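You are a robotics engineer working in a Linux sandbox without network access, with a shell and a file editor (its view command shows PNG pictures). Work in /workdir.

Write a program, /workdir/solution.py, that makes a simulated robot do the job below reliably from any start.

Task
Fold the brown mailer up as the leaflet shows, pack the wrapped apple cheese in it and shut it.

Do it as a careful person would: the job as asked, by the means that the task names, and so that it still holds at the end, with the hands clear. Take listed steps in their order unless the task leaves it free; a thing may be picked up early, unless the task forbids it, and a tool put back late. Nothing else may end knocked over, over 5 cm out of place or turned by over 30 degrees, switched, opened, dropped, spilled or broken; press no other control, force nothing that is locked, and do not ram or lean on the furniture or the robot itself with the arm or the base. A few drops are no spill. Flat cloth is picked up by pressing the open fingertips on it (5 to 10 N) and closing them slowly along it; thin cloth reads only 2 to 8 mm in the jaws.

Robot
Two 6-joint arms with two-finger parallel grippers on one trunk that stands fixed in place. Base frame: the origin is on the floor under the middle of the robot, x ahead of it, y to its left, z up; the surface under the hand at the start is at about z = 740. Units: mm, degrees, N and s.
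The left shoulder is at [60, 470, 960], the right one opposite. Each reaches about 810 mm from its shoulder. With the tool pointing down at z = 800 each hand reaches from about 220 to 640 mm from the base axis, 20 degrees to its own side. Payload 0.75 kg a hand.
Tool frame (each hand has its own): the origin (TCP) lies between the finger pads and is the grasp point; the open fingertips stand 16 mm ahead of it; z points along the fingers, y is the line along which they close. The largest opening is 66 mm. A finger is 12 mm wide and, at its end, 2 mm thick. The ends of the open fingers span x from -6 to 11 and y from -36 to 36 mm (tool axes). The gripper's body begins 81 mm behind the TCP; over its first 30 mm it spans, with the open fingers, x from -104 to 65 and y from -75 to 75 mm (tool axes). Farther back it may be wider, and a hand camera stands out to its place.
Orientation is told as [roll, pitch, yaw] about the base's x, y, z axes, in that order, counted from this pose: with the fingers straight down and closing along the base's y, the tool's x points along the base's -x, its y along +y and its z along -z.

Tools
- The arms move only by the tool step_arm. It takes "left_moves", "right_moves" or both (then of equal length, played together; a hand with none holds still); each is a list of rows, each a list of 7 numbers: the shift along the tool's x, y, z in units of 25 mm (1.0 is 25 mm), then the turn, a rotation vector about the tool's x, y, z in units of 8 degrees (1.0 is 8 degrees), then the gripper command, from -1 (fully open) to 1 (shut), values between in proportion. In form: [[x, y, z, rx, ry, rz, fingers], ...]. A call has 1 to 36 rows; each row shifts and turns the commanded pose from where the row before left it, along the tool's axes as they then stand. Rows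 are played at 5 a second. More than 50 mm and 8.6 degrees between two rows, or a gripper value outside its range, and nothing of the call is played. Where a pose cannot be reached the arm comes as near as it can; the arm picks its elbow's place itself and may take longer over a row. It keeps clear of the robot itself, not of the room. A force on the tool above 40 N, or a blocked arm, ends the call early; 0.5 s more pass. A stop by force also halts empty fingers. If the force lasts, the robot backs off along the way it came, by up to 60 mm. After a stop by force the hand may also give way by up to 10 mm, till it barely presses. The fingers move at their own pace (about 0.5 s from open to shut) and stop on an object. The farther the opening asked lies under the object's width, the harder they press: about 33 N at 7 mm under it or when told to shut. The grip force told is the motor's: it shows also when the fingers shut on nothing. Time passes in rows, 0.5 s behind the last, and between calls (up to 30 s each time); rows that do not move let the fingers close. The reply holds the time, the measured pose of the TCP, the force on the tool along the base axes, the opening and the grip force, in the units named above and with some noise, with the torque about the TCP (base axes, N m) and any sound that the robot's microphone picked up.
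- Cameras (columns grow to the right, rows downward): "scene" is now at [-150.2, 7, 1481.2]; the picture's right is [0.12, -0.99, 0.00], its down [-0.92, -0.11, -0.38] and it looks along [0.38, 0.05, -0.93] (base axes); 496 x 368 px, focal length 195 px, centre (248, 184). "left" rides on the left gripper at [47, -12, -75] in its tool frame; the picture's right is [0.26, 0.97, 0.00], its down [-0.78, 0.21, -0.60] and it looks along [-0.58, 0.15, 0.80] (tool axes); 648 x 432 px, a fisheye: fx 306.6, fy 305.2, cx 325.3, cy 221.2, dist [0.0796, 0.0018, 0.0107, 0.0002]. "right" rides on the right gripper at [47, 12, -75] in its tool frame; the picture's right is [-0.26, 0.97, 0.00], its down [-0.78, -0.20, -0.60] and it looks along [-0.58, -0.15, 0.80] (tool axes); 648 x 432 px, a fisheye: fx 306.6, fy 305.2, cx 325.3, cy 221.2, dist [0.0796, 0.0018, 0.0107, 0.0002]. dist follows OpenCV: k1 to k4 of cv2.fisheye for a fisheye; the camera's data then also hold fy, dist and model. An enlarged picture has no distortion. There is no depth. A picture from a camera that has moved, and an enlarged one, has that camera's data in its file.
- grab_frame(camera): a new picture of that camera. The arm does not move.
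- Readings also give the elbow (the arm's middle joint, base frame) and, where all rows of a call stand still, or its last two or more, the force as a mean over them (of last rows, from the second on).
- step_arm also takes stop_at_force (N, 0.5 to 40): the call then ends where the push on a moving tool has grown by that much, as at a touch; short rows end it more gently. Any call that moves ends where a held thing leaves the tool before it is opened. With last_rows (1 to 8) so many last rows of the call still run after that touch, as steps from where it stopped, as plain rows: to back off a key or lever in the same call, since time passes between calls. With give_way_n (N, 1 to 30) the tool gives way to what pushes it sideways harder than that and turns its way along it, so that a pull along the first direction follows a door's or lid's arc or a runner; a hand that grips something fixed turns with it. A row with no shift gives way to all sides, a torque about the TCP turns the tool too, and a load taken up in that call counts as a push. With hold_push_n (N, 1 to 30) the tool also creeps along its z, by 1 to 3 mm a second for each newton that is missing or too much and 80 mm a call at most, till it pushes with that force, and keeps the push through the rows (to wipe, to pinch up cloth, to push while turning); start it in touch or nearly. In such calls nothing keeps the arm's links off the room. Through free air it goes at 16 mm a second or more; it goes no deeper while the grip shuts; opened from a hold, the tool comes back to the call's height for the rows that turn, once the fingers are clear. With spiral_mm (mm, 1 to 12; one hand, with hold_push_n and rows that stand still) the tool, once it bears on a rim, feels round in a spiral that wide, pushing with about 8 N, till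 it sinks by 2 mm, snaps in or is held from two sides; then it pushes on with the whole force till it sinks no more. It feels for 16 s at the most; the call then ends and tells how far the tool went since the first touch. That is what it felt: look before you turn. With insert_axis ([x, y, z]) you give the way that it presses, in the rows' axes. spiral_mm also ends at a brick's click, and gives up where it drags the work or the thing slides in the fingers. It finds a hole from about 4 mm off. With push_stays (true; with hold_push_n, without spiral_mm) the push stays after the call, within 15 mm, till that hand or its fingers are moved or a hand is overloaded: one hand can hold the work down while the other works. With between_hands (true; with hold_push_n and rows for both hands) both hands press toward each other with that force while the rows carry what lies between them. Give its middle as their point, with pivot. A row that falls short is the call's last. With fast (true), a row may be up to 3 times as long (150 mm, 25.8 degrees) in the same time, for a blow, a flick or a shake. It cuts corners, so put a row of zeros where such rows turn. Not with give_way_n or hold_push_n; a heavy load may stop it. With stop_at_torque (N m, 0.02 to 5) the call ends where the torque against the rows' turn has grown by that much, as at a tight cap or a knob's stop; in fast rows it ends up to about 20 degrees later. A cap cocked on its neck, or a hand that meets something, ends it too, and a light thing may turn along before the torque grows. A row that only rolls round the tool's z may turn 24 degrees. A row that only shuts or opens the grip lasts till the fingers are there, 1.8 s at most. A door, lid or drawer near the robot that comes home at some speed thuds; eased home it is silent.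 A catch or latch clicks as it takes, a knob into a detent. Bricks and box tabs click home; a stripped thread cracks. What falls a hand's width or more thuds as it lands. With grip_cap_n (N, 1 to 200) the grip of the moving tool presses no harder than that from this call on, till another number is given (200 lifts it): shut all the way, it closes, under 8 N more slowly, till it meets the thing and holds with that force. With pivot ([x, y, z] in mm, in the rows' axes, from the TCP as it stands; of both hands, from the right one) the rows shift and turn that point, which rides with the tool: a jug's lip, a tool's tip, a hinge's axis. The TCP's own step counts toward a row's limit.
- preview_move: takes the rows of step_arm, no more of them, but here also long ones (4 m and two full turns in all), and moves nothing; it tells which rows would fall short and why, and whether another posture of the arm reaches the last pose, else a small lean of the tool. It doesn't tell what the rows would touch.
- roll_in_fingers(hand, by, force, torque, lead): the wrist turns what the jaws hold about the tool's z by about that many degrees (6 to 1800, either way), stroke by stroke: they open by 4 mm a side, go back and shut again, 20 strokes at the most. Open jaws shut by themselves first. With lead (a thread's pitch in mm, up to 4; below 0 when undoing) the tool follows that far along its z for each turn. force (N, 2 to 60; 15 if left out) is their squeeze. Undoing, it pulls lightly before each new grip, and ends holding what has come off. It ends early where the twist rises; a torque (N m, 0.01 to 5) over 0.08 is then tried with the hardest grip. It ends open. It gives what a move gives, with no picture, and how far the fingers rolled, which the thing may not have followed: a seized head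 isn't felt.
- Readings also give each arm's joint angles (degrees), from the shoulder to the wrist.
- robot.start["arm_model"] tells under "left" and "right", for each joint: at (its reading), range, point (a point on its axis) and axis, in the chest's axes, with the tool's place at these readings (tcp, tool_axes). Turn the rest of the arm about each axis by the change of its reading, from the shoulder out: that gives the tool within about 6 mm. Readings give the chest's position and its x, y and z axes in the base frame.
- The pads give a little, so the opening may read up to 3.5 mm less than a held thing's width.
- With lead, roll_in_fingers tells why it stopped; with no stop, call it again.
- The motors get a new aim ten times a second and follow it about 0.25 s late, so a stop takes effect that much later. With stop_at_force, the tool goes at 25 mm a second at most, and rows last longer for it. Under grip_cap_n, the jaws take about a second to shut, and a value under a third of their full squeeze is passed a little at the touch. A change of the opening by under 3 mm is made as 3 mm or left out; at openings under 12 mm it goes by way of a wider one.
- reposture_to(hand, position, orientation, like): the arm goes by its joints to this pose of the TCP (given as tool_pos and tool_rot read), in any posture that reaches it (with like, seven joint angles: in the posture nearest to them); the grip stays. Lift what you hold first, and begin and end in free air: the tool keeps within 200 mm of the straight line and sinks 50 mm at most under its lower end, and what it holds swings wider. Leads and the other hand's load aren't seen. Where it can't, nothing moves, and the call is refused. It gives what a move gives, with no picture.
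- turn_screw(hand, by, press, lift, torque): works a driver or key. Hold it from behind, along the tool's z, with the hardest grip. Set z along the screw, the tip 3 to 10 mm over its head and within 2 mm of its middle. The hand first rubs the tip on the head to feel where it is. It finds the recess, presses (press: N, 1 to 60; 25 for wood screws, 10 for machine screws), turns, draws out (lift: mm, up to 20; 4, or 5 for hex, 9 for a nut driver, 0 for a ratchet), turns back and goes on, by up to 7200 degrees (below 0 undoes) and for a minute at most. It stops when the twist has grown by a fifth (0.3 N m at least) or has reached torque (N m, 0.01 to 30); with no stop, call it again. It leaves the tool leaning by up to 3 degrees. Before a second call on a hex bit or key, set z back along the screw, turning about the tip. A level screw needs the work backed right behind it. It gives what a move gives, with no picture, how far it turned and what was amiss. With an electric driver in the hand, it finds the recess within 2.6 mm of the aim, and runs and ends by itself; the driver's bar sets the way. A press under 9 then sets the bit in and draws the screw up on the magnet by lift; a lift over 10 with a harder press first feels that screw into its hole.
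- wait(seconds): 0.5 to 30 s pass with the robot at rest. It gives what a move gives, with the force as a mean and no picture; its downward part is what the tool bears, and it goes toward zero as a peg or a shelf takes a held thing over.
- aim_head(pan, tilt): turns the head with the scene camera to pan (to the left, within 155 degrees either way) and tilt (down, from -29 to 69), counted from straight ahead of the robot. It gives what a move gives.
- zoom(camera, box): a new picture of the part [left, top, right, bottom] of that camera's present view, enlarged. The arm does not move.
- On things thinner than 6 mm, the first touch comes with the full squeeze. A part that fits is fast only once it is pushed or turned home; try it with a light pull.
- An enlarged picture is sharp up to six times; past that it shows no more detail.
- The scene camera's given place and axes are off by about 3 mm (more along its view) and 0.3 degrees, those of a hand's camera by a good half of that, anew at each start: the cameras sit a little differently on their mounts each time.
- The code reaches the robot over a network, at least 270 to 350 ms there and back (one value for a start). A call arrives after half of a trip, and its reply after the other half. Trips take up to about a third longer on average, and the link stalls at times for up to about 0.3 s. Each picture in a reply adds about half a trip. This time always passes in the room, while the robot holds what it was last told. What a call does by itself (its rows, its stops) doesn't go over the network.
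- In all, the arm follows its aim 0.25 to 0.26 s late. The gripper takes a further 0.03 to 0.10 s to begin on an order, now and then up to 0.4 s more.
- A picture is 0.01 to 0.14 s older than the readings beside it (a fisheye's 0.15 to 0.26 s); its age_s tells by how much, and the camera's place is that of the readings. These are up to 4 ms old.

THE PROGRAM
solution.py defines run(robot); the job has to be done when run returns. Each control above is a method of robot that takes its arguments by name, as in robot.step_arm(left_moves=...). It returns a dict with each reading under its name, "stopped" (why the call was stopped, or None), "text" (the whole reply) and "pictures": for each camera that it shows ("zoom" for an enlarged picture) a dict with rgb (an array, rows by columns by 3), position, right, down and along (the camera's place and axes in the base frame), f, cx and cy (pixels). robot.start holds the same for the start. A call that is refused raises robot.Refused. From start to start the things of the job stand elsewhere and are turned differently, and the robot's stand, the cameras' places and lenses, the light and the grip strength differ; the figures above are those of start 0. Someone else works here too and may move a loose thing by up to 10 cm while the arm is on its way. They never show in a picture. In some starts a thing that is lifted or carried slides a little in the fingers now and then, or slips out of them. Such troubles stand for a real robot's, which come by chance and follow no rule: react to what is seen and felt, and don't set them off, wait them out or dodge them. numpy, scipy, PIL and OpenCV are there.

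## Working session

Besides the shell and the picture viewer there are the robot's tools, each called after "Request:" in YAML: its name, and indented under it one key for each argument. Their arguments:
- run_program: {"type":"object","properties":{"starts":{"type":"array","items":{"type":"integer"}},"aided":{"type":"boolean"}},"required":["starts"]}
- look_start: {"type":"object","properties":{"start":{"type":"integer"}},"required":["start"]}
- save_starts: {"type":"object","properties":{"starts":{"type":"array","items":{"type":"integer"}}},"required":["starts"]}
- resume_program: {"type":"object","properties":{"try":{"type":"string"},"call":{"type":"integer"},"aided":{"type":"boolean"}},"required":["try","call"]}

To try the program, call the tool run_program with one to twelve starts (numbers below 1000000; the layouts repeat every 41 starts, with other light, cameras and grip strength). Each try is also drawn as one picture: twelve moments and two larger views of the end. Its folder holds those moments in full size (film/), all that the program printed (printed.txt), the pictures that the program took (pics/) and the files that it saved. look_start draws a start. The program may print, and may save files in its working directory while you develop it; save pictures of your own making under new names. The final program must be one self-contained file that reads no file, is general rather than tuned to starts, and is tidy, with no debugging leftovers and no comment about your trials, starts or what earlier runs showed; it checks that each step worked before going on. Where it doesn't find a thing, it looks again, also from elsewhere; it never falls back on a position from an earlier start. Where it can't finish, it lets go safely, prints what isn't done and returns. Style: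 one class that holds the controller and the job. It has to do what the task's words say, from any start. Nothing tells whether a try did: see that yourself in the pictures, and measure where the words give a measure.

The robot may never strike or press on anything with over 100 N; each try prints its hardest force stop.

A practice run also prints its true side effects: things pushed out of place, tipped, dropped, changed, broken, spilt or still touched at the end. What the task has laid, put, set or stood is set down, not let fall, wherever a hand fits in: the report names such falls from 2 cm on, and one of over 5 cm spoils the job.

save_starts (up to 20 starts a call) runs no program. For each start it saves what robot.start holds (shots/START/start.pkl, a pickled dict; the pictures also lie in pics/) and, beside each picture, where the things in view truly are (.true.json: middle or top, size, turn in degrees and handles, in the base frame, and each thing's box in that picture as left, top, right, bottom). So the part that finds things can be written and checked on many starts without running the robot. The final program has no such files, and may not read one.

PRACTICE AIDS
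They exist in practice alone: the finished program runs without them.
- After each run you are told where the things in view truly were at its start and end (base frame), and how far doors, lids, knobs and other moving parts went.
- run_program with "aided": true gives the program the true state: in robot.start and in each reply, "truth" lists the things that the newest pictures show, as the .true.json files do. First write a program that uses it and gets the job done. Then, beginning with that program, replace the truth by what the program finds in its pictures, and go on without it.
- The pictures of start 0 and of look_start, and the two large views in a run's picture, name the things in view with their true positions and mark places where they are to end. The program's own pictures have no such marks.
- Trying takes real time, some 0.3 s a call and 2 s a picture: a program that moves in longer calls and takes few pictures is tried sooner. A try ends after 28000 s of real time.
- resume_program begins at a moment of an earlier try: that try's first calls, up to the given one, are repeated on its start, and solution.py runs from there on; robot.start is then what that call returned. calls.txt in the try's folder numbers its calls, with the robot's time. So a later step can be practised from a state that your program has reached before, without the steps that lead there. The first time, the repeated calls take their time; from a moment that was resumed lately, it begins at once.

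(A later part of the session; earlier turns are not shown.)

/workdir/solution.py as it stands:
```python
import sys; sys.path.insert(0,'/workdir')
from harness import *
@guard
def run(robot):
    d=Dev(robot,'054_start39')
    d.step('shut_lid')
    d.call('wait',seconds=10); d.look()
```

```bash
cd /workdir && sed -n 520,860p core.py
```

```text
                poses[side] += self.poses_for(side, *steps[min(index, len(steps) - 1)])
            total = max(map(len, poses.values())) - 1
            for way in poses.values():
                way += way[-1:] * (total + 1 - len(way))
        done = 0
        while done < total:
            reply = self.call('step_arm', **options, **{
                HAND[side] + '_moves': [row_between(*pair) for pair in zip(way[done:done + 36], way[done + 1:])]
                for side, way in poses.items()})
            if not reply['stopped'] and 'out of reach' not in reply['text']:
                done += 36
            elif 'held thing' in str(reply['stopped']) and not carrying:
                row = re.search(r'row (\d+)', reply['stopped'])
                done = min(done + (int(row[1]) if row else 36), total)
                for side in HAND:
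                    self.command_pose(side, *(poses[side][done][:2] if side in poses else self.command[side]))
            else:
                self.resume_from_readings()
                raise Stopped(reply['stopped'])

    def resume_from_readings(self):
        """After a stop the arms are told to stay where they are."""
        for side in HAND:
            self.command[side], self.joints[side] = self.read_pose(side), self.read_joints(side)
            self.load[side], self.trim[side] = np.zeros(3), np.zeros(6)

    def settle(self, *sides, within=1.5):
        """Trims the command of hands in free air until they stand where they are meant to."""
        for _ in range(3):
            plans = {}
            for side in sides:
                meant, found = self.true_pose(side, self.joints[side])[0], self.true_pose(side)[0]
                if np.linalg.norm(meant - found) > within:
                    miss = self.joints[side] - self.read_joints(side)
                    miss[3::2] = 0
                    self.sense[side] = np.where(abs(miss) > 0.15, np.sign(miss), self.sense[side])
                    self.trim[side] = self.trim[side] + 0.6 * miss
                    plans[side] = [(self.joints[side], self.opening[side], self.load[side])]
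            if not plans:
                return
            self.play(plans)

    def command_pose(self, side, point, axes):
        """Commands a pose outright, which after a stop makes the command known again."""
        joints = arm_joints(side, point, axes)
        self.call('reposture_to', hand=HAND[side], position=list(point),
                  orientation=list(Rotation.from_matrix(axes @ DOWN).as_euler('xyz', True)),
                  like=list(np.insert(self.read_joints(side) if joints is None else joints, 2, 0)))

    def reposture(self, side, point, axes):
        """Takes a hand by its joints to a pose as read."""
        self.command_pose(side, point, axes)
        self.command[side], self.joints[side] = (point, axes), arm_joints(side, point, axes)
        self.load[side], self.trim[side] = np.zeros(3), np.zeros(6)

    # ------------------------------------------------------------ looking

    def zoom(self, point, size):
        """An enlarged scene picture, size millimetres wide, round a point."""
        middle = project(self.scene, point)
        half = self.scene['focus'][0] * size / 2 / ((point - self.scene['eye']) @ self.scene['axes'][:, 2]) * vec(1, 0.742)
        limit = vec(*self.scene['light'].shape[::-1])
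        middle = np.clip(middle, half, limit - half)
        reply = self.call('zoom', camera='scene', box=[int(value) for value in np.r_[middle - half, middle + half]])
        return shifted(make_view(reply['pictures']['zoom']), *self.scene_error)

    def survey(self):
        """A new picture of the whole table."""
        self.scene = make_view(self.call('grab_frame', camera='scene')['pictures']['scene'])
        return shifted(self.scene, *self.scene_error)

    def find_blank(self, level=False):
        """Finds the flat blank; with level, it also serves to set the scene camera's height and tilt right."""
        self.mailer, score = match_blank(self.survey())
        view = self.zoom(to_world(self.mailer, (85, 0, 0)), 680)
        about = to_world(self.mailer, (0, 0, 0))
        spread = vec(12, 12, 6, 0.3, 0.3, 4) if level else vec(12, 12, 0.01, 0.001, 0.001, 4)
        change, _, agree, _ = fit_camera(view, self.mailer, about, spread, 14)
        self.mailer = {'x': about[0] - change[0], 'y': about[1] - change[1], 'heading': self.mailer['heading'] - change[5]}
        if level:
            self.scene_error = to_world(self.mailer, (0, 0, 0)), change * vec(0, 0, 1, 1, 1, 0)
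        return score > 0.35 and agree > 80

    def find_cheese(self):
        rough, score = match_cheese(self.survey(), self.mailer)
        self.cheese, agree = fit_cheese(self.zoom(to_world(rough, (0, 0, 16)), 380), rough, 24)
        return score > 0.5 and agree > 40

    def hand_view(self, side):
        """A hand's picture, with the camera placed as the calibration has it, and its mount on the tool."""
        view = make_view(self.call('grab_frame', camera=HAND[side])['pictures'][HAND[side]])
        point, axes = self.read_pose(side)
        mount = (view['eye'] - point) @ axes, axes.T @ view['axes']
        eye, axes = self.camera_pose(side, self.read_joints(side), mount, self.calibration[side])
        return {**view, 'eye': eye, 'axes': axes}, mount

    def camera_pose(self, side, joints, mount, calibration):
        point, axes = self.true_pose(side, joints, calibration)
        return point + axes @ (mount[0] + calibration[9:]), axes @ mount[1]

    def sight(self, side):
        """Finds from the blank in a hand's picture where that hand truly is, and refits the arm's calibration."""
        view, mount = self.hand_view(side)
        about, doubt = self.true_pose(side)[0], 1 / (1 + len(self.sightings[side]))
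        change, information, agree, found = fit_camera(view, self.mailer, about, vec(10, 10, 10, 4, 4, 4), 12 + 45 * doubt)
        if agree < 60 or agree < 0.8 * found:
            return False
        seen = shifted(view, about, change)
        spread = np.linalg.inv(information) + np.diag(vec(0.7, 0.7, 0.7, 0.15, 0.15, 0.15) ** 2)
        self.sightings[side].append((self.read_joints(side), mount, seen['eye'], seen['axes'], about - view['eye'],
                                     np.linalg.inv(np.linalg.cholesky(spread))))
        self.calibration[side] = least_squares(lambda values: self.sighting_errors(side, values), self.calibration[side],
                                               loss='soft_l1', f_scale=2).x
        return True

    def sighting_errors(self, side, calibration):
        errors = [calibration / CALIBRATION_SPREAD]
        for joints, mount, seen_eye, seen_axes, lever, weight in self.sightings[side]:
            eye, axes = self.camera_pose(side, joints, mount, calibration)
            rotation = axes @ seen_axes.T
            errors.append(weight @ np.r_[eye - seen_eye + rotation @ lever - lever, turn_of(rotation)])
        return np.concatenate(errors)

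    # ------------------------------------------------------------ common moves

    def reaches(self, side, *way):
        return all(arm_joints(side, goal['point'] - self.calibration[side][6:9], goal['axes']) is not None for goal in way)

    def rest_way(self, side):
        return [self.at(side, (280, 470, 200), aim(0, 90), OPEN, free=True, place=ROBOT)]

    def press(self, points, axes, force, opening=0, finger=0):
        """Sets fingertips down, each hand on its point of the card, and presses there; tells where they stand."""
        points = {side: vec(*point, 2 * HALF + 6.5 * abs(axes[2, 0])) for side, point in points.items()}
        self.move({side: [self.at(side, point + vec(0, 0, 5), axes, opening, finger)] for side, point in points.items()})
        self.settle(*points)
        self.move({side: [self.at(side, point, axes, opening, finger, (0, 0, -6))] for side, point in points.items()}, pace=4)
        points = {side: self.fingertip(side, finger) for side in points}
        self.move({side: [self.at(side, point, axes, opening, finger, (0, 0, -force))] for side, point in points.items()})
        return points

    def squeeze(self, sides, opening, cap=200):
        self.play({side: [(self.joints[side], opening, self.load[side])] for side in sides}, rest=3, grip_cap_n=cap)

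    def lift(self, *sides, height=40):
        """Takes hands straight up."""
        poses = {side: self.true_pose(side) for side in sides}
        self.move({side: [{'point': point + vec(0, 0, rise), 'axes': axes, 'opening': self.opening[side],
                           'force': np.zeros(3), 'free': False} for rise in (2, height)]
                   for side, (point, axes) in poses.items()})

    # ------------------------------------------------------------ making room

    def get_ready(self):
        """Takes both hands out of the view and finds the blank, the cheese and the places to work at."""
        for side in HAND:
            goal = self.rest_way(side)[0]
            self.reposture(side, goal['point'], goal['axes'])
        self.call('aim_head', pan=5, tilt=60)
        if not self.find_blank(level=True):
            raise RuntimeError('the blank was not found')
        if not self.find_cheese():
            raise RuntimeError('the cheese was not found')
        self.choose_places()

    def choose_places(self):
        """Where on the free table the blank is to lie, and where the cheese is to wait."""
        view = shifted(self.scene, *self.scene_error)
        cells = np.stack([MAP_X, MAP_Y, np.full_like(MAP_X, TABLE)], -1)
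        free = table_map(view, 'table') > 0.5
        free |= first_hits(panel_frames(self.mailer), view['eye'], cells.reshape(-1, 3))[0].reshape(free.shape) >= 0
        free |= (abs(from_world(self.cheese, cells)[..., :2] - (12, 0)) < (88, 50)).all(-1)
        free = cv2.morphologyEx(free.astype(np.uint8), cv2.MORPH_CLOSE, np.ones((5, 5), np.uint8))
        lane = (MAP_Y > -90) & (MAP_Y < self.mailer['y'] + 90)
        far = np.min(MAP_X[lane & (MAP_X > 520) & (free == 0)], initial=MAP_X.max())
        self.bench = {'x': float(np.clip(far - 325, 290, FLAT_X)), 'y': 0.0, 'heading': 0.0}
        room = cv2.erode(free, np.ones((int(160 / MAP_CELL), int(110 / MAP_CELL)), np.uint8)) > 0
        room &= (MAP_Y < -215) & (MAP_X < 610) & ((MAP_X > 570) | (MAP_Y < -420))
        if not room.any():
            raise RuntimeError('there is no room for the cheese')
        cell = np.unravel_index(np.where(room, np.hypot(MAP_X - 590, MAP_Y + 330), np.inf).argmin(), room.shape)
        self.waiting = {'x': MAP_X[cell], 'y': MAP_Y[cell], 'heading': 0.0}

    def sight_from_afar(self, side):
        """A first calibration of a hand, from wherever it can see the blank."""
        shoulder = JOINT_STEPS[0, :2] * (1, -side)
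        way = vec(self.mailer['x'] + 40, self.mailer['y']) - shoulder
        place = {**self.mailer, 'heading': np.degrees(np.arctan2(way[1], way[0]))}
        for distance in range(60, 400, 30):
            goal = self.at(side, (-distance, 0, 150), aim(0, 80), OPEN, free=True, place=place)
            if self.reaches(side, goal):
                self.move({side: [goal]}, pace=45)
                if self.find_blank() and self.sight(side):
                    return
        raise RuntimeError(f'the {HAND[side]} hand does not see the blank')

    def grasp_cheese(self):
        """Looks at the cheese from just above it until it lies as expected, then takes it by its long sides."""
        for _ in range(5):
            place = self.cheese
            self.move({RIGHT: [self.at(RIGHT, (0, 0, 110), CHEESE_GRIP, OPEN, free=True, place=place),
                               self.at(RIGHT, (0, 0, 55), CHEESE_GRIP, OPEN, place=place)]}, pace=35)
            self.settle(RIGHT)
            view = self.hand_view(RIGHT)[0]
            seen, agree = fit_cheese(view, place, 40)
            if agree < 30:
                self.lift(RIGHT, height=100)
                self.move({RIGHT: self.rest_way(RIGHT)}, pace=45)
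                self.find_cheese()
                continue
            self.cheese = seen
            if np.hypot(seen['x'] - place['x'], seen['y'] - place['y']) > 20:
                continue
            self.move({RIGHT: [self.at(RIGHT, (0, 0, 42), CHEESE_GRIP, OPEN, place=seen)]})
            self.settle(RIGHT, within=1.2)
            self.move({RIGHT: [self.at(RIGHT, (0, 0, CHEESE_HOLD), CHEESE_GRIP, OPEN, place=seen)]}, pace=10)
            self.squeeze([RIGHT], 0, GENTLE)
            if self.holds_cheese():
                return
            self.squeeze([RIGHT], OPEN)
            self.lift(RIGHT, height=70)
        raise RuntimeError('the cheese could not be taken')

    def holds_cheese(self):
        return abs(self.read(RIGHT, 'width') - CHEESE[1]) < 7

    def clear_cheese(self):
        """Moves the cheese, close over the table, to where it is out of the way of the folding."""
        self.sight_from_afar(RIGHT)
        for _ in range(4):
            self.grasp_cheese()
            start = self.cheese
            corner = {**start, 'y': min(start['y'], self.waiting['y']), 'heading': 0}
            self.move({RIGHT: [self.at(RIGHT, (0, 0, CHEESE_HOLD + height), CHEESE_GRIP, force=(0, 0, 2.5), place=place)
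                               for place, height in ((start, 10), (corner, 10), (self.waiting, 10))]}, pace=20)
            self.move({RIGHT: [self.at(RIGHT, (0, 0, CHEESE_HOLD - 1), CHEESE_GRIP, place=self.waiting)]}, pace=5)
            self.squeeze([RIGHT], OPEN)
            self.lift(RIGHT, height=70)
            self.move({RIGHT: self.rest_way(RIGHT)}, pace=45)
            if self.find_cheese() and np.hypot(*(self.cheese[key] - self.waiting[key] for key in 'xy')) < 30:
                return
        raise RuntimeError('the cheese could not be moved aside')

    def slide(self, points, stations):
        """Presses fingertips on the mailer and draws it over the table by way of these places."""
        axes = turn(0, 0, -self.mailer['heading']) @ aim(-40, 80, -40)
        self.move({side: [self.at(side, (*point, 28), axes)] for side, point in points.items()})
        points = self.press(points, axes, 12)
        ways, last = {side: [] for side in points}, self.mailer
        for place in stations:
            for side, point in points.items():
                way = (to_world(place, point, side) - to_world(last, point, side)) @ turn(0, 0, place['heading']) @ mirror(side)
                force = 4 * way / max(np.linalg.norm(way), 8) + vec(0, 0, -12)
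                ways[side].append(self.at(side, point, axes, force=force, place=place))
            last = place
        self.move(ways, pace=15)
        self.lift(*points)

    def place_blank(self):
        """Draws the blank to the middle with the left hand and squares it up with both."""
        for _ in range(6):
            self.find_blank()
            off = np.hypot(self.mailer['x'] - self.bench['x'], self.mailer['y'] - self.bench['y'])
            if off < 15 and abs(self.mailer['heading']) < 3:
                return
            if off > 90:
                points = {LEFT: (np.clip(370 - self.mailer['x'], -30, 110), 60)}
            else:
                points = {side: (0, 135) for side in HAND}
            axes = turn(0, 0, -self.mailer['heading']) @ aim(-40, 80, -40)
            self.move({side: [self.at(side, (*point, 110), axes, OPEN, free=True)]
                       for side, point in points.items()}, pace=45)
            before = self.mailer
            self.find_blank()
            if np.hypot(*(self.mailer[key] - before[key] for key in 'xy')) > 10 or not all([self.sight(side) for side in points]):
                continue
            heading = 0 if len(points) == 2 else self.mailer['heading']
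            nearer = {**self.mailer, 'x': min(self.mailer['x'], self.bench['x'])}
            self.slide(points, [nearer, {**self.bench, 'heading': heading}])
            self.lift(*points, height=70)
        raise RuntimeError('the blank could not be laid in the middle')

    def calibrate(self):
        """Shows the blank to both hands in the postures that they will work in."""
        for point, axes in (((0, 140, 100), aim(-90, 85, -90)), ((0, 150, 70), aim(-90, 60, -90)),
                            ((0, 230, 60), aim(-90, 40, -90)), ((120, 170, 80), aim(-75, 45, -100)),
                            ((-10, 150, 110), aim(-20, 75, 10))):
            self.move({side: [self.at(side, point, axes, OPEN, free=True)] for side in HAND}, pace=40)
            self.find_blank()
            for side in HAND:
                self.sight(side)
        if min(map(len, self.sightings.values())) < 4:
            raise RuntimeError('the hands could not be calibrated')

    # ------------------------------------------------------------ folding

    def angle(self, name, side=None):
        return self.mailer.get(f'{HAND[side]} {name}' if side else name, 0)

    def stand_by(self, *sides):
        self.move({side: [self.at(side, *STANDBY, OPEN, free=True)] for side in sides or HAND}, pace=45)

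    def recover(self):
        """After a stop: lets go, draws both hands back and up, and makes their commands known again."""
        self.squeeze(HAND, OPEN)
        for way in ((0, 0, -50), None):
            try:
                if way:
                    poses = {side: self.true_pose(side) for side in HAND}
                    self.move({side: [{'point': point + axes @ way, 'axes': axes, 'opening': self.read(side, 'width'),
                                       'force': np.zeros(3), 'free': False}] for side, (point, axes) in poses.items()})
                else:
                    self.lift(*HAND, height=70)
            except Stopped:
                continue
        for side in HAND:
            goal = self.at(side, *STANDBY)
            self.reposture(side, goal['point'], goal['axes'])

    def hold(self, side, point, dip, opening, force=18):
        """Holds the mailer down with two fingertips."""
        axes = aim(-90, dip)
        self.move({side: [self.at(side, (point[0], point[1] + 40, 85), axes, opening, free=True),
                          self.at(side, (*point, 25), axes, opening)]}, pace=40)
        self.press({side: point}, axes, force, opening)

    def let_go(self, side):
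        self.lift(side, height=30)
        point = self.fingertip(side)
        self.move({side: [self.at(side, point + vec(0, 30, 50), aim(-90, 55), self.opening[side]),
                          self.at(side, *STANDBY, OPEN, free=True)]}, pace=40)

    def crease(self, sides, heel, outward, upright, angle):
        """Lifts a flat flap: one fingertip presses by its crease, the other grips its edge, and the hand tips over."""
        outward = vec(*outward, 0)
        finger = -int(np.sign(upright[:, 1] @ outward))

        def tipped(by):
            return turn(*by * np.cross(outward, (0, 0, 1))) @ upright

        def tip_over(angles):
```

```bash
cd /workdir && sed -n 860,1200p core.py
```

```text
        def tip_over(angles):
            self.move({side: [{**self.at(side, heels[side], tipped(by), widths[side], finger, (0, 0, -17)), 'opening': 0}
                              for by in angles] for side in sides}, pace=10)

        self.move({side: [self.at(side, (*heel, 70), tipped(-1.9), OPEN, finger, free=True)] for side in sides}, pace=40)
        self.press({side: heel for side in sides}, tipped(-1.9), 17, OPEN, finger)
        self.note_crease(sides, finger)
        self.squeeze(sides, 0, 10)
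        heels = {side: self.fingertip(side, finger) for side in sides}
        widths = {side: self.read(side, 'width') for side in sides}
        self.note_crease(sides, finger)
        tip_over((-1.9, -1.9, -1.2, -0.7, 0, 1, 3, 7))
        self.note_crease(sides, finger)
        if all(self.read(side, 'width') > 52 for side in sides):
            widths = {side: self.read(side, 'width') for side in sides}
            tip_over((20, angle, angle, angle))
            self.note_crease(sides, finger, True)
            tip_over((20,))
        self.squeeze(sides, OPEN)
        self.lift(*sides, height=70)

    def note_crease(self, *a): pass

    def crease_inner_wall(self, side):
        self.crease([side], (0, 169), (0, 1), aim(0, 90), 45)
        self.stand_by(side)

    def crease_back_wall(self):
        self.crease(HAND, (60, 114), (1, 0), aim(-90, 83), 50)
        self.stand_by()

    def crease_front_wall(self):
        self.crease([LEFT], (-64, 70), (-1, 0), aim(-90, 90), 45)
        self.stand_by(LEFT)

    def behind_lid(self, side, angle, inset=72):
        axes = aim(np.interp(angle, (45, 90, 150), (-96, -110, -100)), np.interp(angle, (45, 100, 150), (16, 16, 36)),
                   np.interp(angle, (45, 100), (-35, 0)))
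        return self.against(side, 'lid', (np.interp(angle, (70, 130), (150, 138)), inset), {'back': angle}, axes)

    def swing_back_wall(self, side, peak, last, push, dwell=2):
        first = self.angle('back') - 12
        self.move({side: [{**self.behind_lid(side, first + 5, 190), 'free': True}, self.behind_lid(side, first, 160)]}, pace=40)
        self.move({side: [self.behind_lid(side, first, 112), self.behind_lid(side, first + 10)]}, pace=12)
        self.swing(side, lambda angle: self.behind_lid(side, angle), first + 10, peak, last, push, dwell)
        self.move({side: [self.behind_lid(side, last - 16), self.behind_lid(side, last - 16, 180)]})
        self.stand_by(side)

    def note_peak(self, side=LEFT): pass

    def raise_back_wall(self):
        self.hold(RIGHT, (-24, 20), 52, 50)
        self.swing_back_wall(LEFT, 92, 42, 3)
        self.let_go(RIGHT)

    def overbend_back_wall(self):
        self.hold(RIGHT, (-12, 152), 46, 62, 24)
        self.swing_back_wall(LEFT, 156, 88, 6, 20)
        self.let_go(RIGHT)

    def behind_front_wall(self, angle, inset=66):
        axes = aim(np.interp(angle, (30, 80), (-78, -84)), np.interp(angle, (30, 85), (26, 47)), -90)
        goal = self.against(LEFT, 'front', (-112, inset), {'front': angle}, axes, np.interp(angle, (40, 90), (OPEN, 20)), 1)
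        return {**goal, 'point': goal['point'] + vec(0, 0, max(TABLE + 6 - goal['tip'][2], 0))}

    def overbend_front_wall(self):
        self.hold(RIGHT, (37, -5), 50, 22)
        first = self.angle('front') - 12
        self.move({LEFT: [{**self.behind_front_wall(first + 25, 200), 'free': True}, self.behind_front_wall(first, 165)]}, pace=40)
        self.settle(LEFT)
        self.move({LEFT: [self.behind_front_wall(first, 115), self.behind_front_wall(first + 18)]}, pace=12)
        self.swing(LEFT, self.behind_front_wall, first + 18, 166, 84, 8, 20)
        self.move({LEFT: [self.behind_front_wall(68), self.behind_front_wall(60, 180)]})
        self.stand_by(LEFT)
        self.let_go(RIGHT)

    def draw_forward(self):
        points = {side: (0, 135) for side in HAND}
        axes = turn(0, 0, -self.mailer['heading']) @ aim(-40, 80, -40)
        self.move({side: [self.at(side, (*point, 90), axes, free=True)] for side, point in points.items()}, pace=45)
        self.slide(points, [{'x': WORK_X, 'y': 0, 'heading': 0}])
        self.lift(*points, height=50)
        self.stand_by()

    def swing(self, side, pose, first, peak, last, push, dwell=1.5):
        """Bends a panel: the hand follows pose(angle) up to the peak, pushing ever harder, and eases back."""
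        def stroke(start, end):
            way = []
            for angle in np.linspace(start, end, 2 + int(abs(end - start) / 8)):
                goal, ahead = pose(angle), pose(angle + 1)['tip']
                force = push * np.clip((angle - min(first, last) if end > start else angle - last) / (peak - last), 0, 1)
                way.append({**goal, 'force': force * (ahead - goal['tip']) / np.linalg.norm(ahead - goal['tip'])})
            return way

        self.move({side: stroke(first, peak)}, pace=12)
        self.call('wait', seconds=dwell)
        self.note_peak(side)
        self.move({side: stroke(peak, last)}, pace=16)

    def against(self, side, panel, point, angles, axes, opening=0, finger=0, gap=0):
        """A waypoint that lays a fingertip on the outer face of a panel, at a point of the flat blank."""
        middle = spot(panel, (*point, 0), angles)
        normal = spot(panel, (*point, -1), angles) - middle
        return self.at(side, middle + normal * (HALF + gap + abs(normal @ axes) @ (6, 1.5, 0)), axes, opening, finger)

    def behind_ear(self, side, wall, angle, gap=0):
        ear, end = f'left {wall} ear', 1 if wall == 'back' else -1
        azimuth = np.interp(angle, (0, 70, 150), (-108, -82, -64)) if wall == 'back' else -75
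        angles = {wall: np.interp(angle, (0, 40, 135), (self.angle(wall), 90, 84 if wall == 'back' else 98)), ear: angle}
        return self.against(side, ear, (end * 78, 137), angles, aim(azimuth, np.interp(angle, (20, 75), (39, 45)), -90), gap=gap)

    def fold_ear(self, side, wall):
        first = self.angle(f'{wall} ear', side)
        start = self.behind_ear(side, wall, first, 22)
        self.move({side: [{**start, 'point': start['point'] - 65 * start['axes'][:, 2], 'free': True}, start]}, pace=35)
        self.swing(side, lambda angle: self.behind_ear(side, wall, angle), first - 12, 156 if wall == 'back' else 132, 70, 3, 3)
        self.move({side: [self.at(side, (0, 175, 60), aim(-85, 45, -90))]})

    def fold_ears(self, side):
        self.hold(-side, (-8, 112), 54, 50)
        for wall in ('back', 'front'):
            self.fold_ear(side, wall)
        self.stand_by(side)
        self.let_go(-side)

    def under_side_wall(self, side, angle, gap=0):
        angles = {'left outer': angle, 'left inner': self.angle('inner', side) + angle / 8}
        return self.against(side, 'left inner', (-10, 212), angles, aim(-90, 30 + angle / 15, -90), OPEN, 1, gap)

    def raise_side_wall(self, side):
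        first = self.angle('outer', side)
        if first < 8:
            way = [self.at(side, point, aim(-90, 30, -90), OPEN, 1) for point in ((-10, 250, 40), (-10, 245, 8))]
        else:
            way = [self.under_side_wall(side, first, gap) for gap in (30, 12)]
        self.move({side: [{**way[0], 'free': True}, way[1]]}, pace=35)
        self.settle(side)
        self.swing(side, lambda angle: self.under_side_wall(side, angle), first - 2, 90, 36, 2)

    def crease_wall_top(self, side):
        """Takes the side wall by its faces down to its top crease and overbends that crease."""
        def grip(outer, dip, opening=0, back=0, press=0):
            axes = aim(-90, dip, 90)
            point = spot('left outer', (-16, 161.4, 0), {'left outer': outer}) - back * axes[:, 2]
            return self.at(side, point, axes, opening, force=(0, 0, -press))

        self.move({side: [self.at(side, (-16, 235, 125), aim(-90, 45, -90), OPEN), {**grip(42, 76, 56, 90), 'free': True}]}, pace=40)
        self.move({side: [grip(46, 76, 56, 12)]})
        self.settle(side)
        self.move({side: [grip(46, 76, 50, -1.5), grip(46, 76, 14, -1.5)]}, pace=10, rest=2)
        self.squeeze([side], 0)
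        self.note_peak(side)
        self.move({side: [grip(36, 90, 0, -1), grip(20, 108, 0, 0, 2), grip(10, 122, 0, 0, 4)]}, pace=12, rest=12)
        self.note_peak(side)
        self.move({side: [grip(38, 110, 0, 3)]}, pace=12)
        self.squeeze([side], 24)
        self.move({side: [grip(38, 110, 24, 100), self.at(side, (-16, 215, 150), aim(-90, 80, 90), 24)]}, pace=35)

    def over_side_wall(self, side, outer, rolled, gap=0):
        """The upper fingertip on the inner wall, the lower one backing the outer wall."""
        top = np.interp(rolled, (20, 75, 130, 180), (0, 55, 85, 90))
        dip = np.interp(outer + rolled, (150, 185, 220, 239, 246, 254, 269), (37, 60, 77, 88, 95, 95, 91))
        angles = {'left outer': outer, 'left top': top, 'left inner': rolled - top}
        axes = aim(-90, dip, -90, WALL_LEAN)
        point = WALL_GRIP, np.interp(outer + rolled, (105, 158, 195), (197, 206, 215))
        behind = spot('left outer', (0, 120, -3), angles)
        normal = behind - spot('left outer', (0, 120, -2), angles)
        opening = (behind - spot('left inner', (*point, -2.5), angles)) @ normal / (axes[:, 1] @ normal)
        opening += np.interp(outer, (65, 82), (25, 0))
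        return self.against(side, 'left inner', point, angles, axes, np.clip(opening, 0, OPEN), -1, gap)

    def astride(self, side, height, opening, press=0):
        return self.at(side, (WALL_GRIP, 93, height), aim(-90, 90, -90, WALL_LEAN), opening, force=(0, 0, -press))

    def roll_side_wall(self, side):
        def roll(first, last):
            self.move({side: [self.over_side_wall(side, np.interp(angle, (90, 150), (84, 89)), angle)
                              for angle in np.linspace(first, last, 2 + int((last - first) / 7))]}, pace=10)
            self.note_peak(side)

        outer, rolled = self.angle('outer', side), self.angle('top', side) + self.angle('inner', side)
        start = self.over_side_wall(side, outer, rolled, 30)
        self.move({side: [{**start, 'point': start['point'] + vec(0, 30 * side, 55), 'free': True}, start]}, pace=35)
        self.move({side: [self.over_side_wall(side, angle, rolled, gap)
                          for angle, gap in zip(np.linspace(outer, 84, 7), (4, 3, 2, 1, 0, 0, 0))]}, pace=14)
        roll(rolled, 130)
        self.leave_inside(-side)
        roll(130, 172)

    def latch_side_wall(self, side):
        """Squeezes the wall shut low down, then rubs its inner half down so that the tabs go into their slots."""
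        self.move({side: [self.astride(side, 22, 32), self.astride(side, 12, 32)]}, pace=8)
        self.settle(side)
        self.squeeze([side], 0, 200)
        self.note_peak(side)
        self.squeeze([side], 0, 10)
        self.move({side: [self.astride(side, 9, 0, 17)]}, rest=3)
        self.move({side: [self.astride(side, 12, 0)]})
        self.squeeze([side], 24)
        self.note_peak(side)
        self.lift(side, height=90)

    def leave_inside(self, side):
        self.lift(side, height=3)
        self.move({side: [self.at(side, point, aim(-90, 77, 90)) for point in ((-17, 50, 85), (-17, 170, 110))]}, pace=35)

    def fold_side_wall(self, side):
        self.hold_inside(-side)
        self.raise_side_wall(side)
        self.crease_wall_top(side)
        self.look()
        self.roll_side_wall(side)
        self.latch_side_wall(side)
        self.stand_by()

    def hold_inside(self, side):
        axes = aim(-90, 77, 90)
        self.move({side: [self.at(side, (-14, 120, 120), axes, free=True), self.at(side, (-17, 32, 85), axes)]}, pace=40)
        self.press({side: (-17, 32)}, axes, 18)

    # ------------------------------------------------------------ packing and shutting

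    def pack_cheese(self):
        """Carries the cheese low to the box, lifts it over the side wall and sets it down inside."""
        self.grasp_cheese()
        level = aim(-90, 80)
        tilted = turn(0, -9, 0) @ level

        def holding(x, y, height, axes):
            return self.at(RIGHT, (x, y, CHEESE_HOLD + height), axes, force=(0, 0, 2.5))

        self.move({RIGHT: [self.at(RIGHT, (0, 0, CHEESE_HOLD + 14), CHEESE_GRIP, force=(0, 0, 2.5), place=self.cheese),
                           holding(-14, 215, 14, level)]}, pace=20, carrying=True)
        self.move({RIGHT: [holding(-14, 200, 88, tilted), holding(-14, 0, 88, tilted), holding(-1, 0, 60, tilted),
                           holding(0, 0, 20, tilted)]}, pace=20, carrying=True)
        self.note_peak(RIGHT)
        self.move({RIGHT: [self.at(RIGHT, (0, 0, CHEESE_HOLD + 3), tilted)]}, pace=5, rest=2)
        self.note_peak(RIGHT)
        self.squeeze([RIGHT], 63, GENTLE)
        self.move({RIGHT: [self.at(RIGHT, point, tilted, 63) for point in ((-4, 0, 45), (-16, 0, 100), (-16, 190, 125))]})
        self.squeeze([RIGHT], OPEN)
        self.stand_by(RIGHT)

    def by_faces(self, side, panel, point, angles, axes, opening=0, back=0):
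        """A waypoint with a panel between the fingers; the fingertips' point and the axes are those in the flat blank."""
        frame, origin = panel_frame(panel, angles)
        return self.at(side, frame @ (vec(*point, 0) - back * axes[:, 2]) + origin, frame @ axes, opening)

    def fold_wings(self):
        """Takes a wing in each hand, turns both in and leads them into the box, which half shuts the lid."""
        def both(lid, wing, opening=0, back=0):
            return {side: [self.by_faces(side, 'left wing', (205, 121), {'back': self.angle('back'), 'lid': one, 'left wing': other},
                                         aim(-170, 0, -90), opening, back) for one, other in np.broadcast(lid, wing)]
                    for side in HAND}

        lid = self.angle('lid')
        self.move({side: [{**way[0], 'free': True}] for side, way in both(lid, 0, 40, 75).items()}, pace=35)
        self.move(both(lid, 0, 40, 36))
        self.settle(*HAND)
        self.move(both(lid, 0, 40), pace=14)
        self.squeeze(HAND, 0)
        self.note_peak(LEFT)
        self.move(both(lid, np.linspace(0, 90, 10)), pace=12)
        self.note_peak(LEFT)
        self.move(both(np.linspace(lid, 61, 12), 90), pace=10, rest=10)
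        self.note_peak(LEFT)
        self.squeeze(HAND, 16)
        self.note_peak(LEFT)
        self.move(both(60, 88, 16, 48), pace=14)
        self.move({side: [self.at(side, (-70, 170, 110), aim(0, 40), 16), self.at(side, (-50, 210, 130), aim(0, 70), 16)]
                   for side in HAND}, pace=35)
        self.stand_by()

    def crease_tuck(self):
        """Takes the tuck flap by its faces, from the side, and bends it down."""
        def grip(lid, tuck, opening=0, back=0):
            angles = {'back': self.angle('back'), 'lid': lid, 'tuck': tuck}
            return self.by_faces(LEFT, 'tuck', (280, 67), angles, aim(-90, 0, 90), opening, back)

        first = self.angle('lid'), self.angle('tuck')
        self.move({LEFT: [{**grip(*first, 40, 110), 'free': True}, grip(*first, 40, 40)]}, pace=35)
        self.settle(LEFT)
        self.move({LEFT: [grip(*first, 40)]}, pace=14)
        self.squeeze([LEFT], 0)
        self.note_peak(LEFT)
        self.move({LEFT: [grip(*angles) for angles in np.linspace(first, (42, 94), 10)]}, pace=12, rest=12)
        self.note_peak(LEFT)
        self.move({LEFT: [grip(*angles) for angles in np.linspace((42, 94), (36, 52), 5)]}, pace=12)
        self.squeeze([LEFT], 16)
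        self.move({LEFT: [grip(36, 52, 16, 70)]})

    def over_lid(self, lid, tuck, gap=0, press=0):
        """One fingertip on the lid and the other on the tuck flap, astride their crease."""
        angles = {'back': self.angle('back'), 'lid': lid, 'tuck': tuck}
        upper = spot('lid', (226, 32, -HALF - 4 - gap), angles)
        lower = spot('tuck', (np.interp(lid, (56, 70), (283, 272)), 32, -HALF - 5 - gap), angles)
        span = upper - lower
        axes = turn(0, -np.degrees(np.arctan2(span[2], span[0])), 0) @ aim(-90, 30, 180)
        return self.at(LEFT, (upper + lower) / 2, turn(0, 0, -8) @ axes, min(np.linalg.norm(span), OPEN), force=(0, 0, -press))

    def hold_on_wall(self):
        """Holds the box down with the right fingertips on top of its side wall."""
        def on_wall(inset, height, press=0):
            return self.at(RIGHT, (-5, inset, height), aim(-90, 52, -90), force=(0, 0, -press))

        self.move({RIGHT: [{**on_wall(135, 105), 'free': True}]}, pace=35)
        for inset in (93.5, 91):
            self.move({RIGHT: [on_wall(inset + 8, 84), on_wall(inset, 75)]}, pace=14)
            self.settle(RIGHT, within=1.2)
            self.move({RIGHT: [on_wall(inset, 68, 6), on_wall(inset, 68, 17)]}, pace=4)
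            if self.fingertip(RIGHT)[2] > 62:
                return
        raise Stopped('the box is not held')

    def shut_lid(self):
        """Bends the tuck flap in behind the front wall and presses the lid home."""
        def follow(start, end, press, **options):
            self.move({LEFT: [self.over_lid(*angles, press=press) for angles in np.linspace(start, end, 6)]}, pace=8, **options)
            self.note_crease([RIGHT], 0)
            self.note_peak(LEFT)

        lid, tuck = self.angle('lid'), self.angle('tuck')
        start = self.over_lid(lid, tuck, 12)
        self.hold_on_wall()
        self.move({LEFT: [{**start, 'point': start['point'] - 50 * start['axes'][:, 2], 'free': True}, start]}, pace=35)
        self.settle(LEFT)
        follow((lid, tuck), (54, 60), 0)
        follow((54, 60), (56, 112), 0)
        follow((56, 112), (70, 110), 3)
        follow((70, 90), (76, 0), 5)
        follow((76, 0), (93, 0), 9, rest=10)
        self.lift(*HAND, height=50)
        self.stand_by()
```

```bash
cd /workdir && cat dr.py col.py dry.py l.sh sheet.py box.txt; ls runs | tail -40
```

```text
"""dry run of solution.py with clearance report per step; EFFECT gives the angles that each step leaves"""
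import sys,dry,harness
from dry import *
import solution,col
EFFECT={'crease_inner_wall':{'{} inner':20},'crease_back_wall':{'back':12},'raise_back_wall':{'back':44},'crease_front_wall':{'front':20},'overbend_front_wall':{'front':80},'overbend_back_wall':{'back':80,'lid':5},
'fold_ears':{'{} front ear':82,'{} back ear':82},'raise_side_wall':{'{} outer':45},'prep':{'{} outer':45},'crease_wall_top':{'{} outer':30,'{} top':55},'roll_side_wall':{'{} outer':90,'{} top':90,'{} inner':90,'{} front ear':90,'{} back ear':90,'front':86,'back':86},'fold_side_wall':{'{} outer':90,'{} top':81,'{} inner':99,'{} front ear':90,'{} back ear':90,'front':88,'back':88},'fold_wings':{'left wing':87,'right wing':87,'lid':32},'crease_tuck':{'tuck':50}}
d=Dry(39); d.real=d.mailer={'x':float(sys.argv[1]) if len(sys.argv)>1 else 330.,'y':0.,'heading':0.}
if len(sys.argv)>2: d.mailer.update(eval(sys.argv[2]))
for s in HAND:
    w=d.at(s,*STANDBY); d.joints[s]=d.joints_for(s,w['point'],w['axes']); d.command[s]=arm_chain(s,d.joints[s])[:2]
d.cheese=d.realcheese=d.waiting={'x':590,'y':-330,'heading':0}; d.sync(); solution.Dev=lambda *a:d
for h in HAND.values(): d.readings[h+'_grip_force']=0
d.look=lambda *a:d.mailer.update({f'{HAND[d.arg[0]]} outer':30,f'{HAND[d.arg[0]]} top':56}) if d.label=='fold_side_wall' else None; d.note_peak=d.note_crease=lambda *a:None
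rd=d.read; d.read=lambda s,n:np.array(60.) if n=='width' and d.opening[s]==0 and d.label.startswith(('crease_i','crease_f','crease_w'+'i','pack')) else rd(s,n)
REC=[]
_pf=core.panel_frame
def pf(panel,angles):
    a,o=_pf(panel,angles); LAST.clear(); LAST.update({k:float(v) for k,v in angles.items()}); return a,o
LAST={}; core.panel_frame=pf
_at=d.at
def at(side,*a,**k):
    w=_at(side,*a,**k); REC.append((side,w['point'],w['axes'],dict(LAST))); return w
d.at=at
def st_angles(name,st,m):
    p,R=arm_chain(LEFT,st[LEFT][0])[:2]
    r=min((r for r in REC if r[0]==LEFT),key=lambda r:np.linalg.norm(r[1]-p)+np.linalg.norm(turn_of(r[2].T@R)))[3]
    if 'left wing' in r: r={**r,'right wing':r['left wing']}
    return r
def step(name,*a):
    REC.clear(); LAST.clear(); d.path=[]; d.label=name; d.arg=a; getattr(d,name)(*a); W={}
    for i,(l,st,m,c) in enumerate(d.path):
        if i%2: continue
        if name in('fold_wings','shut_lid','crease_tuck','raise_back_wall'): m={**m,**st_angles(name,st,m)}
        for k,v in col.clear({s:(*arm_chain(s,q)[:2],60 if w==0 and name.startswith(('crease_i','crease_f','crease_b','pack')) else w) for s,(q,w) in st.items()},m,4).items(): W.setdefault(k,[]).append((v,i))
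    q=np.array([[p[1][s][0] for s in HAND] for p in d.path])
    print(name,a,len(q),'rows q5min',q[:,:,4].min(0).round(),'|q4,q6|max',abs(q[:,:,3::2]).max((0,1)).round(),'; '.join(f'{a}/{b} {min(v)[0]:.0f}@{v[0][1]}-{v[-1][1]}' for (a,b),v in W.items()))
    d.mailer={**d.mailer,**{k.format(HAND[a[0]] if a else ''):v for k,v in EFFECT.get(name,{}).items()}}; d.real=d.mailer
d.step=step
solution.run(None)
"""approximate clearance checker (dev)"""
from core import *
from scipy.spatial import cKDTree
from scipy.ndimage import distance_transform_edt
DT=[distance_transform_edt(s==0)/2 for s in STENCILS]
def box(x,y,z,h=6):
    g=np.stack(np.meshgrid(*[np.linspace(a,b,2+int(abs(b-a)/h)) for a,b in(x,y,z)],indexing='ij'),-1)
    m=np.ones(g.shape[:3],bool); m[1:-1,1:-1,1:-1]=0; return g[m]
def parts(side,w):
    P={}
    for f in(1,-1):
        pts=[box((-6-.3*d,6+.3*d),(f*w/2,f*(w/2+2+.4*min(d,72))),(16-d,16-d),4) for d in np.arange(0,92,3.)]
        pts=np.concatenate(pts); n=f*side
        P[f'tip{n:+d}']=pts[pts[:,2]>0]; P[f'fin{n:+d}']=pts[pts[:,2]<=0]
    P['rail']=np.r_[box((-18,18),(-75,75),(-77,-97)),box((-32,32),(-45,45),(-77,-111))]
    P['d405']=np.r_[box((-104,-58),(-22,22),(-81,-125)),box((-60,-30),(-12,12),(-100,-125))]
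    P['eye']=box((38,65),(-12*side-9,-12*side+9),(-68,-100))
    P['body']=box((-32,32),(-32,32),(-111,-235),8)
    return P
def cloud(side,p,R,w,q=None):
    P={k:p+v@R.T for k,v in parts(side,w).items()}
    q=arm_joints(side,p,R) if q is None else q
    if q is not None:
        o=arm_chain(side,q)[2]; a,b=o[2],o[3]; u=(b-a)/300; v=np.cross(u,(0,0,1)); v/=np.linalg.norm(v); n=np.cross(u,v)
        P['arm']=np.array([a+u*t+28*(v*np.cos(k)+n*np.sin(k)) for t in range(0,301,15) for k in np.arange(0,6.28,.6)])
    return P
def clear(poses,mailer,lim=8,skip=('tip',)):
    """poses: side->(point,axes,opening)"""
    C={s:cloud(s,*v) for s,v in poses.items()}; out={}
    A,O=panel_frames(mailer)
    for s,P in C.items():
        for k,pts in P.items():
            n=HAND[s][0]+'.'+k
            if not k.startswith(skip):
                out[n,'table']=pts[:,2].min()-TABLE
                for i,name in enumerate(PANELS):
                    l=(pts-O[i])@A[i]; c=np.clip(np.round((l[:,:2]+STENCIL_ORIGIN)*2),0,vec(*STENCIL_SIZE)-1).astype(int)
                    out[n,name]=np.hypot(DT[i][c[:,0],c[:,1]],l[:,2]).min()-HALF
            out[n,'plate']=np.hypot(np.maximum(pts[:,0]-180,0),np.maximum(abs(pts[:,2]-814)-19,0)).min()
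    if len(C)==2:
        for k,a in C[LEFT].items():
            t=cKDTree(a)
            for j,b in C[RIGHT].items(): out['l.'+k,'r.'+j]=t.query(b,distance_upper_bound=30)[0].min()-8
    return {k:v for k,v in out.items() if v<lim}
def sweep(items,lim=8):
    """items: (tag,{side:waypoint},mailer) -> worst clearances"""
    worst={}; qs={}
    for tag,ways,m in items:
        for s,w in ways.items():
            q=arm_joints(s,w['point'],w['axes'])
            if q is None: print('UNREACHABLE',tag,HAND[s])
            else: qs.setdefault(s,[]).append(q)
        for k,v in clear({s:(w['point'],w['axes'],w['opening']) for s,w in ways.items()},m,lim).items():
            worst.setdefault(k,[]).append((v,tag))
    print('  ',{HAND[s][0]:f'q5 {np.min(q,0)[4]:.0f}..{np.max(q,0)[4]:.0f} q4 {np.min(q,0)[3]:.0f}..{np.max(q,0)[3]:.0f} q6 {np.min(q,0)[5]:.0f}..{np.max(q,0)[5]:.0f}' for s,q in qs.items()})
    print('  ','; '.join(f'{a}/{b} {min(v)[0]:.0f}@{v[0][1]}'+(f'-{v[-1][1]}' if len(v)>1 else '') for (a,b),v in worst.items()))
class J(MailerJob):
    def __init__(s,x=330): s.mailer={'x':x,'y':0,'heading':0}
"""offline dry run: ideal arms, no pictures"""
import harness,builtins,pickle,json,types,sys
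from harness import *
harness._f.append(sys.stdout)
class Dry(Dev):
    def __init__(s,n=39):
        st=pickle.load(open(f'/workdir/shots/{n}/start.pkl','rb')); s.n=0; s.truth={}; s.path=[]; s.label=''
        MailerJob.__init__(s,types.SimpleNamespace(start=st)); s.readings=dict(st)
        th={}
        for c in('scene','left','right'): th.update({t['name']:t for t in json.load(open(f'/workdir/shots/{n}/pics/000_{c}.true.json'))['things']})
        P=lambda t:{'x':t['centre'][0],'y':t['centre'][1],'heading':t['yaw']+90}
        s.real=P(th['brown mailer']); s.realcheese=P(th['wrapped apple cheese']); s.mailer=dict(s.real); s.cheese=dict(s.realcheese)
        for side in HAND: s.joints[side]=s.read_joints(side); s.command[side]=s.read_pose(side)
    def call(s,tool,**a): s.n+=1; s.sync(); return {'stopped':None,'text':''}
    def sync(s):
        for side,h in HAND.items():
            p,R=arm_chain(side,s.joints[side])[:2]
            s.readings.update({h+'_tool_pos':p,h+'_tool_rot':Rotation.from_matrix(R@DOWN).as_euler('xyz',True),h+'_joint angles':np.insert(s.joints[side],2,0),h+'_width':s.opening[side]})
    def reposture(s,side,p,R): super().reposture(side,p,R); s.sync()
    def play(s,plans,rest=0,**o):
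        for i in range(max(map(len,plans.values()))):
            s.path.append((s.label,{side:(plans[side][min(i,len(plans[side])-1)][:2] if side in plans else (s.joints[side],s.opening[side])) for side in HAND},dict(s.mailer),dict(s.cheese)))
        return super().play(plans,rest,**o)
    def find_blank(s,level=False): s.mailer=dict(s.real); return True
    def find_cheese(s): s.cheese=dict(s.realcheese); return True
    def sight(s,side): s.sightings[side].append(0); return True
    def hand_view(s,side): return None,None
    def holds_cheese(s): s.realcheese=dict(s.waiting); return True
    def slide(s,points,stations): super().slide(points,stations); s.real={**s.real,**stations[-1]}; s.mailer=dict(s.real)
    def snap(s,name): pass
    def shot(s,*a,**k): pass
    def zoom(s,*a,**k): pass
    def say(s,*a): pass
core.fit_cheese=lambda v,p,span:(p,99)
if __name__=='__main__':
    for n in range(41):
        d=Dry(n); c=d.cheese
        d.choose_places=lambda:None; d.get_ready()
        d.bench={'x':float(np.clip(c['x']+350-325,290,WORK_X)),'y':0,'heading':0}; d.waiting={'x':590,'y':max(-330,c['y']-165),'heading':0}
        try:
            for st in('clear_cheese','place_blank','calibrate'): getattr(d,st)()
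            q=np.array([[p[1][s][0] for s in HAND] for p in d.path]); print(n,len(q),'q5min',q[:,:,4].min(0).round(),end=' | ')
        except RuntimeError as e: print('\n',n,st,e)
# usage: sh l.sh [cols] : logs of the latest run batch
n=$(ls -d runs/*/ | tail -1 | cut -c6-8)
for r in runs/${n}_*; do echo "#### $r"; sed "s/ ear/E/g; s/: /=/g; s/, / /g; s/front/f/g; s/back/b/g; s/inner/in/g; s/outer/out/g; s/lid wing/W/g; s/ flap//g; s/  */ /g" $r/log.txt | sed -E "${2:+s/[LR](out|in|top|fE|bE)=[0-9]+ ?//g}" | cut -c1-${1:-200}; done
import sys,glob,os
from PIL import Image,ImageDraw
# usage: sheet.py run pattern cols [scale] [first:last]
run=sorted(glob.glob(f'runs/{sys.argv[1]}*'))[-1] if sys.argv[1]!='-' else sorted(glob.glob('runs/*'),key=os.path.getmtime)[-1]
f=sorted(set(sum([glob.glob(f'{run}/pics/*{p}*.png') for p in sys.argv[2].split(',')],[])))
cols=int(sys.argv[3]);sc=float(sys.argv[4]) if len(sys.argv)>4 else 1
if len(sys.argv)>5: f=eval(f'f[{sys.argv[5]}]')
w,h=int(496*sc),int(368*sc)
W=Image.new('RGB',(w*cols,h*((len(f)+cols-1)//cols)))
for i,x in enumerate(f):
    m=Image.open(x).convert('RGB');k=min(w/m.width,h/m.height);m=m.resize((int(m.width*k),int(m.height*k)),Image.LANCZOS)
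    ImageDraw.Draw(m).text((2,2),os.path.basename(x)[:-4],fill=(255,255,0));W.paste(m,((i%cols)*w,(i//cols)*h))
W.save('pics/a.png');print(run,len(f))
{'front':88,'back':88,**{f'{h} {k}':v for h in ('left','right') for k,v in (('outer',90),('top',81),('inner',99),('front ear',90),('back ear',90))}}
020_start39
021_start121
021_start39
021_start80
022_start2
022_start39
023_start2
023_start39
024_start39
025_start39
026_start39
027_start39
028_start39
029_start39
030_start39
031_start39
032_start39
033_start39
034_start39
035_start39
036_start39
037_start39
038_start39
039_start39
040_start39
041_start39
042_start39
043_start39
044_start39
045_start39
046_start39
047_start39
048_start39
049_start39
050_start39
051_start39
052_start39
053_start39
054_start39
055_start39
```

```bash
cd /workdir && sh l.sh 220 1; python3 sheet.py 055 zoom 3 1.0
```

```text
#### runs/055_start39
resumed at call 432 882.2 882.2
>> shut_lid
443 r tip [-5.5 94.4 66. ] err [-0.4 -0.9 -1.9] F [-3.2 -4. 22.3] w 0.0 [-5.5 94.4 66. ] 16.7
443 l tip [-74.4 36.4 121.8] err [ 1.9 0.5 -0.1] F [ 5.4 -4.4 -1.7] w 57.8 [-17.3 28.6 126.9]
 ang 444 {b=91 f=89 lid=53 LW=88 RW=89 tuck=60} [382.0 12.0 741.0] 1.0 0
445 r tip [-5.5 94.6 65.9] err [-0.4 -1. -2. ] F [-2.8 -4.1 23.5] w 0.0 [-5.5 94.6 65.9] 16.5
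445 l tip [-58.5 33.1 90.3] err [-4.4 -1.5 -1.6] F [-1.1 1.6 5.8] w 45.9 [-26.5 28.1 122.8]
 ang 446 {b=91 f=89 lid=57 LW=88 RW=89 tuck=100} [382.0 12.0 741.0] 1.0 0
447 r tip [-5.9 94.5 65.9] err [-0.8 -1. -2. ] F [-4. -3.8 23.1] w 0.0 [-5.9 94.5 65.9] 16.5
447 l tip [-64.5 32.4 69.3] err [-4.9 -1.8 -5. ] F [ 1.2 -3.1 4.5] w 38.9 [-38.6 28.3 98. ]
 ang 448 {b=91 f=91 lid=72 LW=89 RW=89 tuck=92} [382.0 12.0 741.0] 1.0 0
449 r tip [-5.9 94.5 65.9] err [-0.8 -1. -2. ] F [-2.3 -4.4 23.4] w 0.0 [-5.9 94.5 65.9] 16.8
449 l tip [-79.5 36.2 96.5] err [ 1.9 1.2 -6.7] F [-3.7 3.6 3.9] w 44.9 [-36.4 30.3 85.5]
 ang 450 {b=91 f=91 lid=79 LW=89 RW=88 tuck=55} [382.0 12.0 741.0] 1.0 0
451 r tip [-5.4 94.1 66.5] err [-0.3 -0.6 -1.5] F [-2.2 -4.3 23. ] w 0.0 [-5.4 94.1 66.5] 16.8
451 l tip [-80.2 32.1 67.4] err [ 6.2 -2.6 7.6] F [ 1.1 1.8 19.8] w 44.9 [-35.9 26.2 70.8]
 ang 452 {b=91 f=91 lid=87 LW=89 RW=88 tuck=36} [382.0 12.0 741.0] 1.0 0
 ang 455 {b=91 f=91 lid=78 LW=89 RW=88 tuck=43} [382.0 12.0 741.0] 1.0 0
== shut_lid=call 456 t 926.6 377.5 8.4 0.9
 ang 458 {b=91 f=91 lid=78 LW=89 RW=88 tuck=43} [382.0 12.0 741.0] 1.0 0
runs/055_start39 7
```

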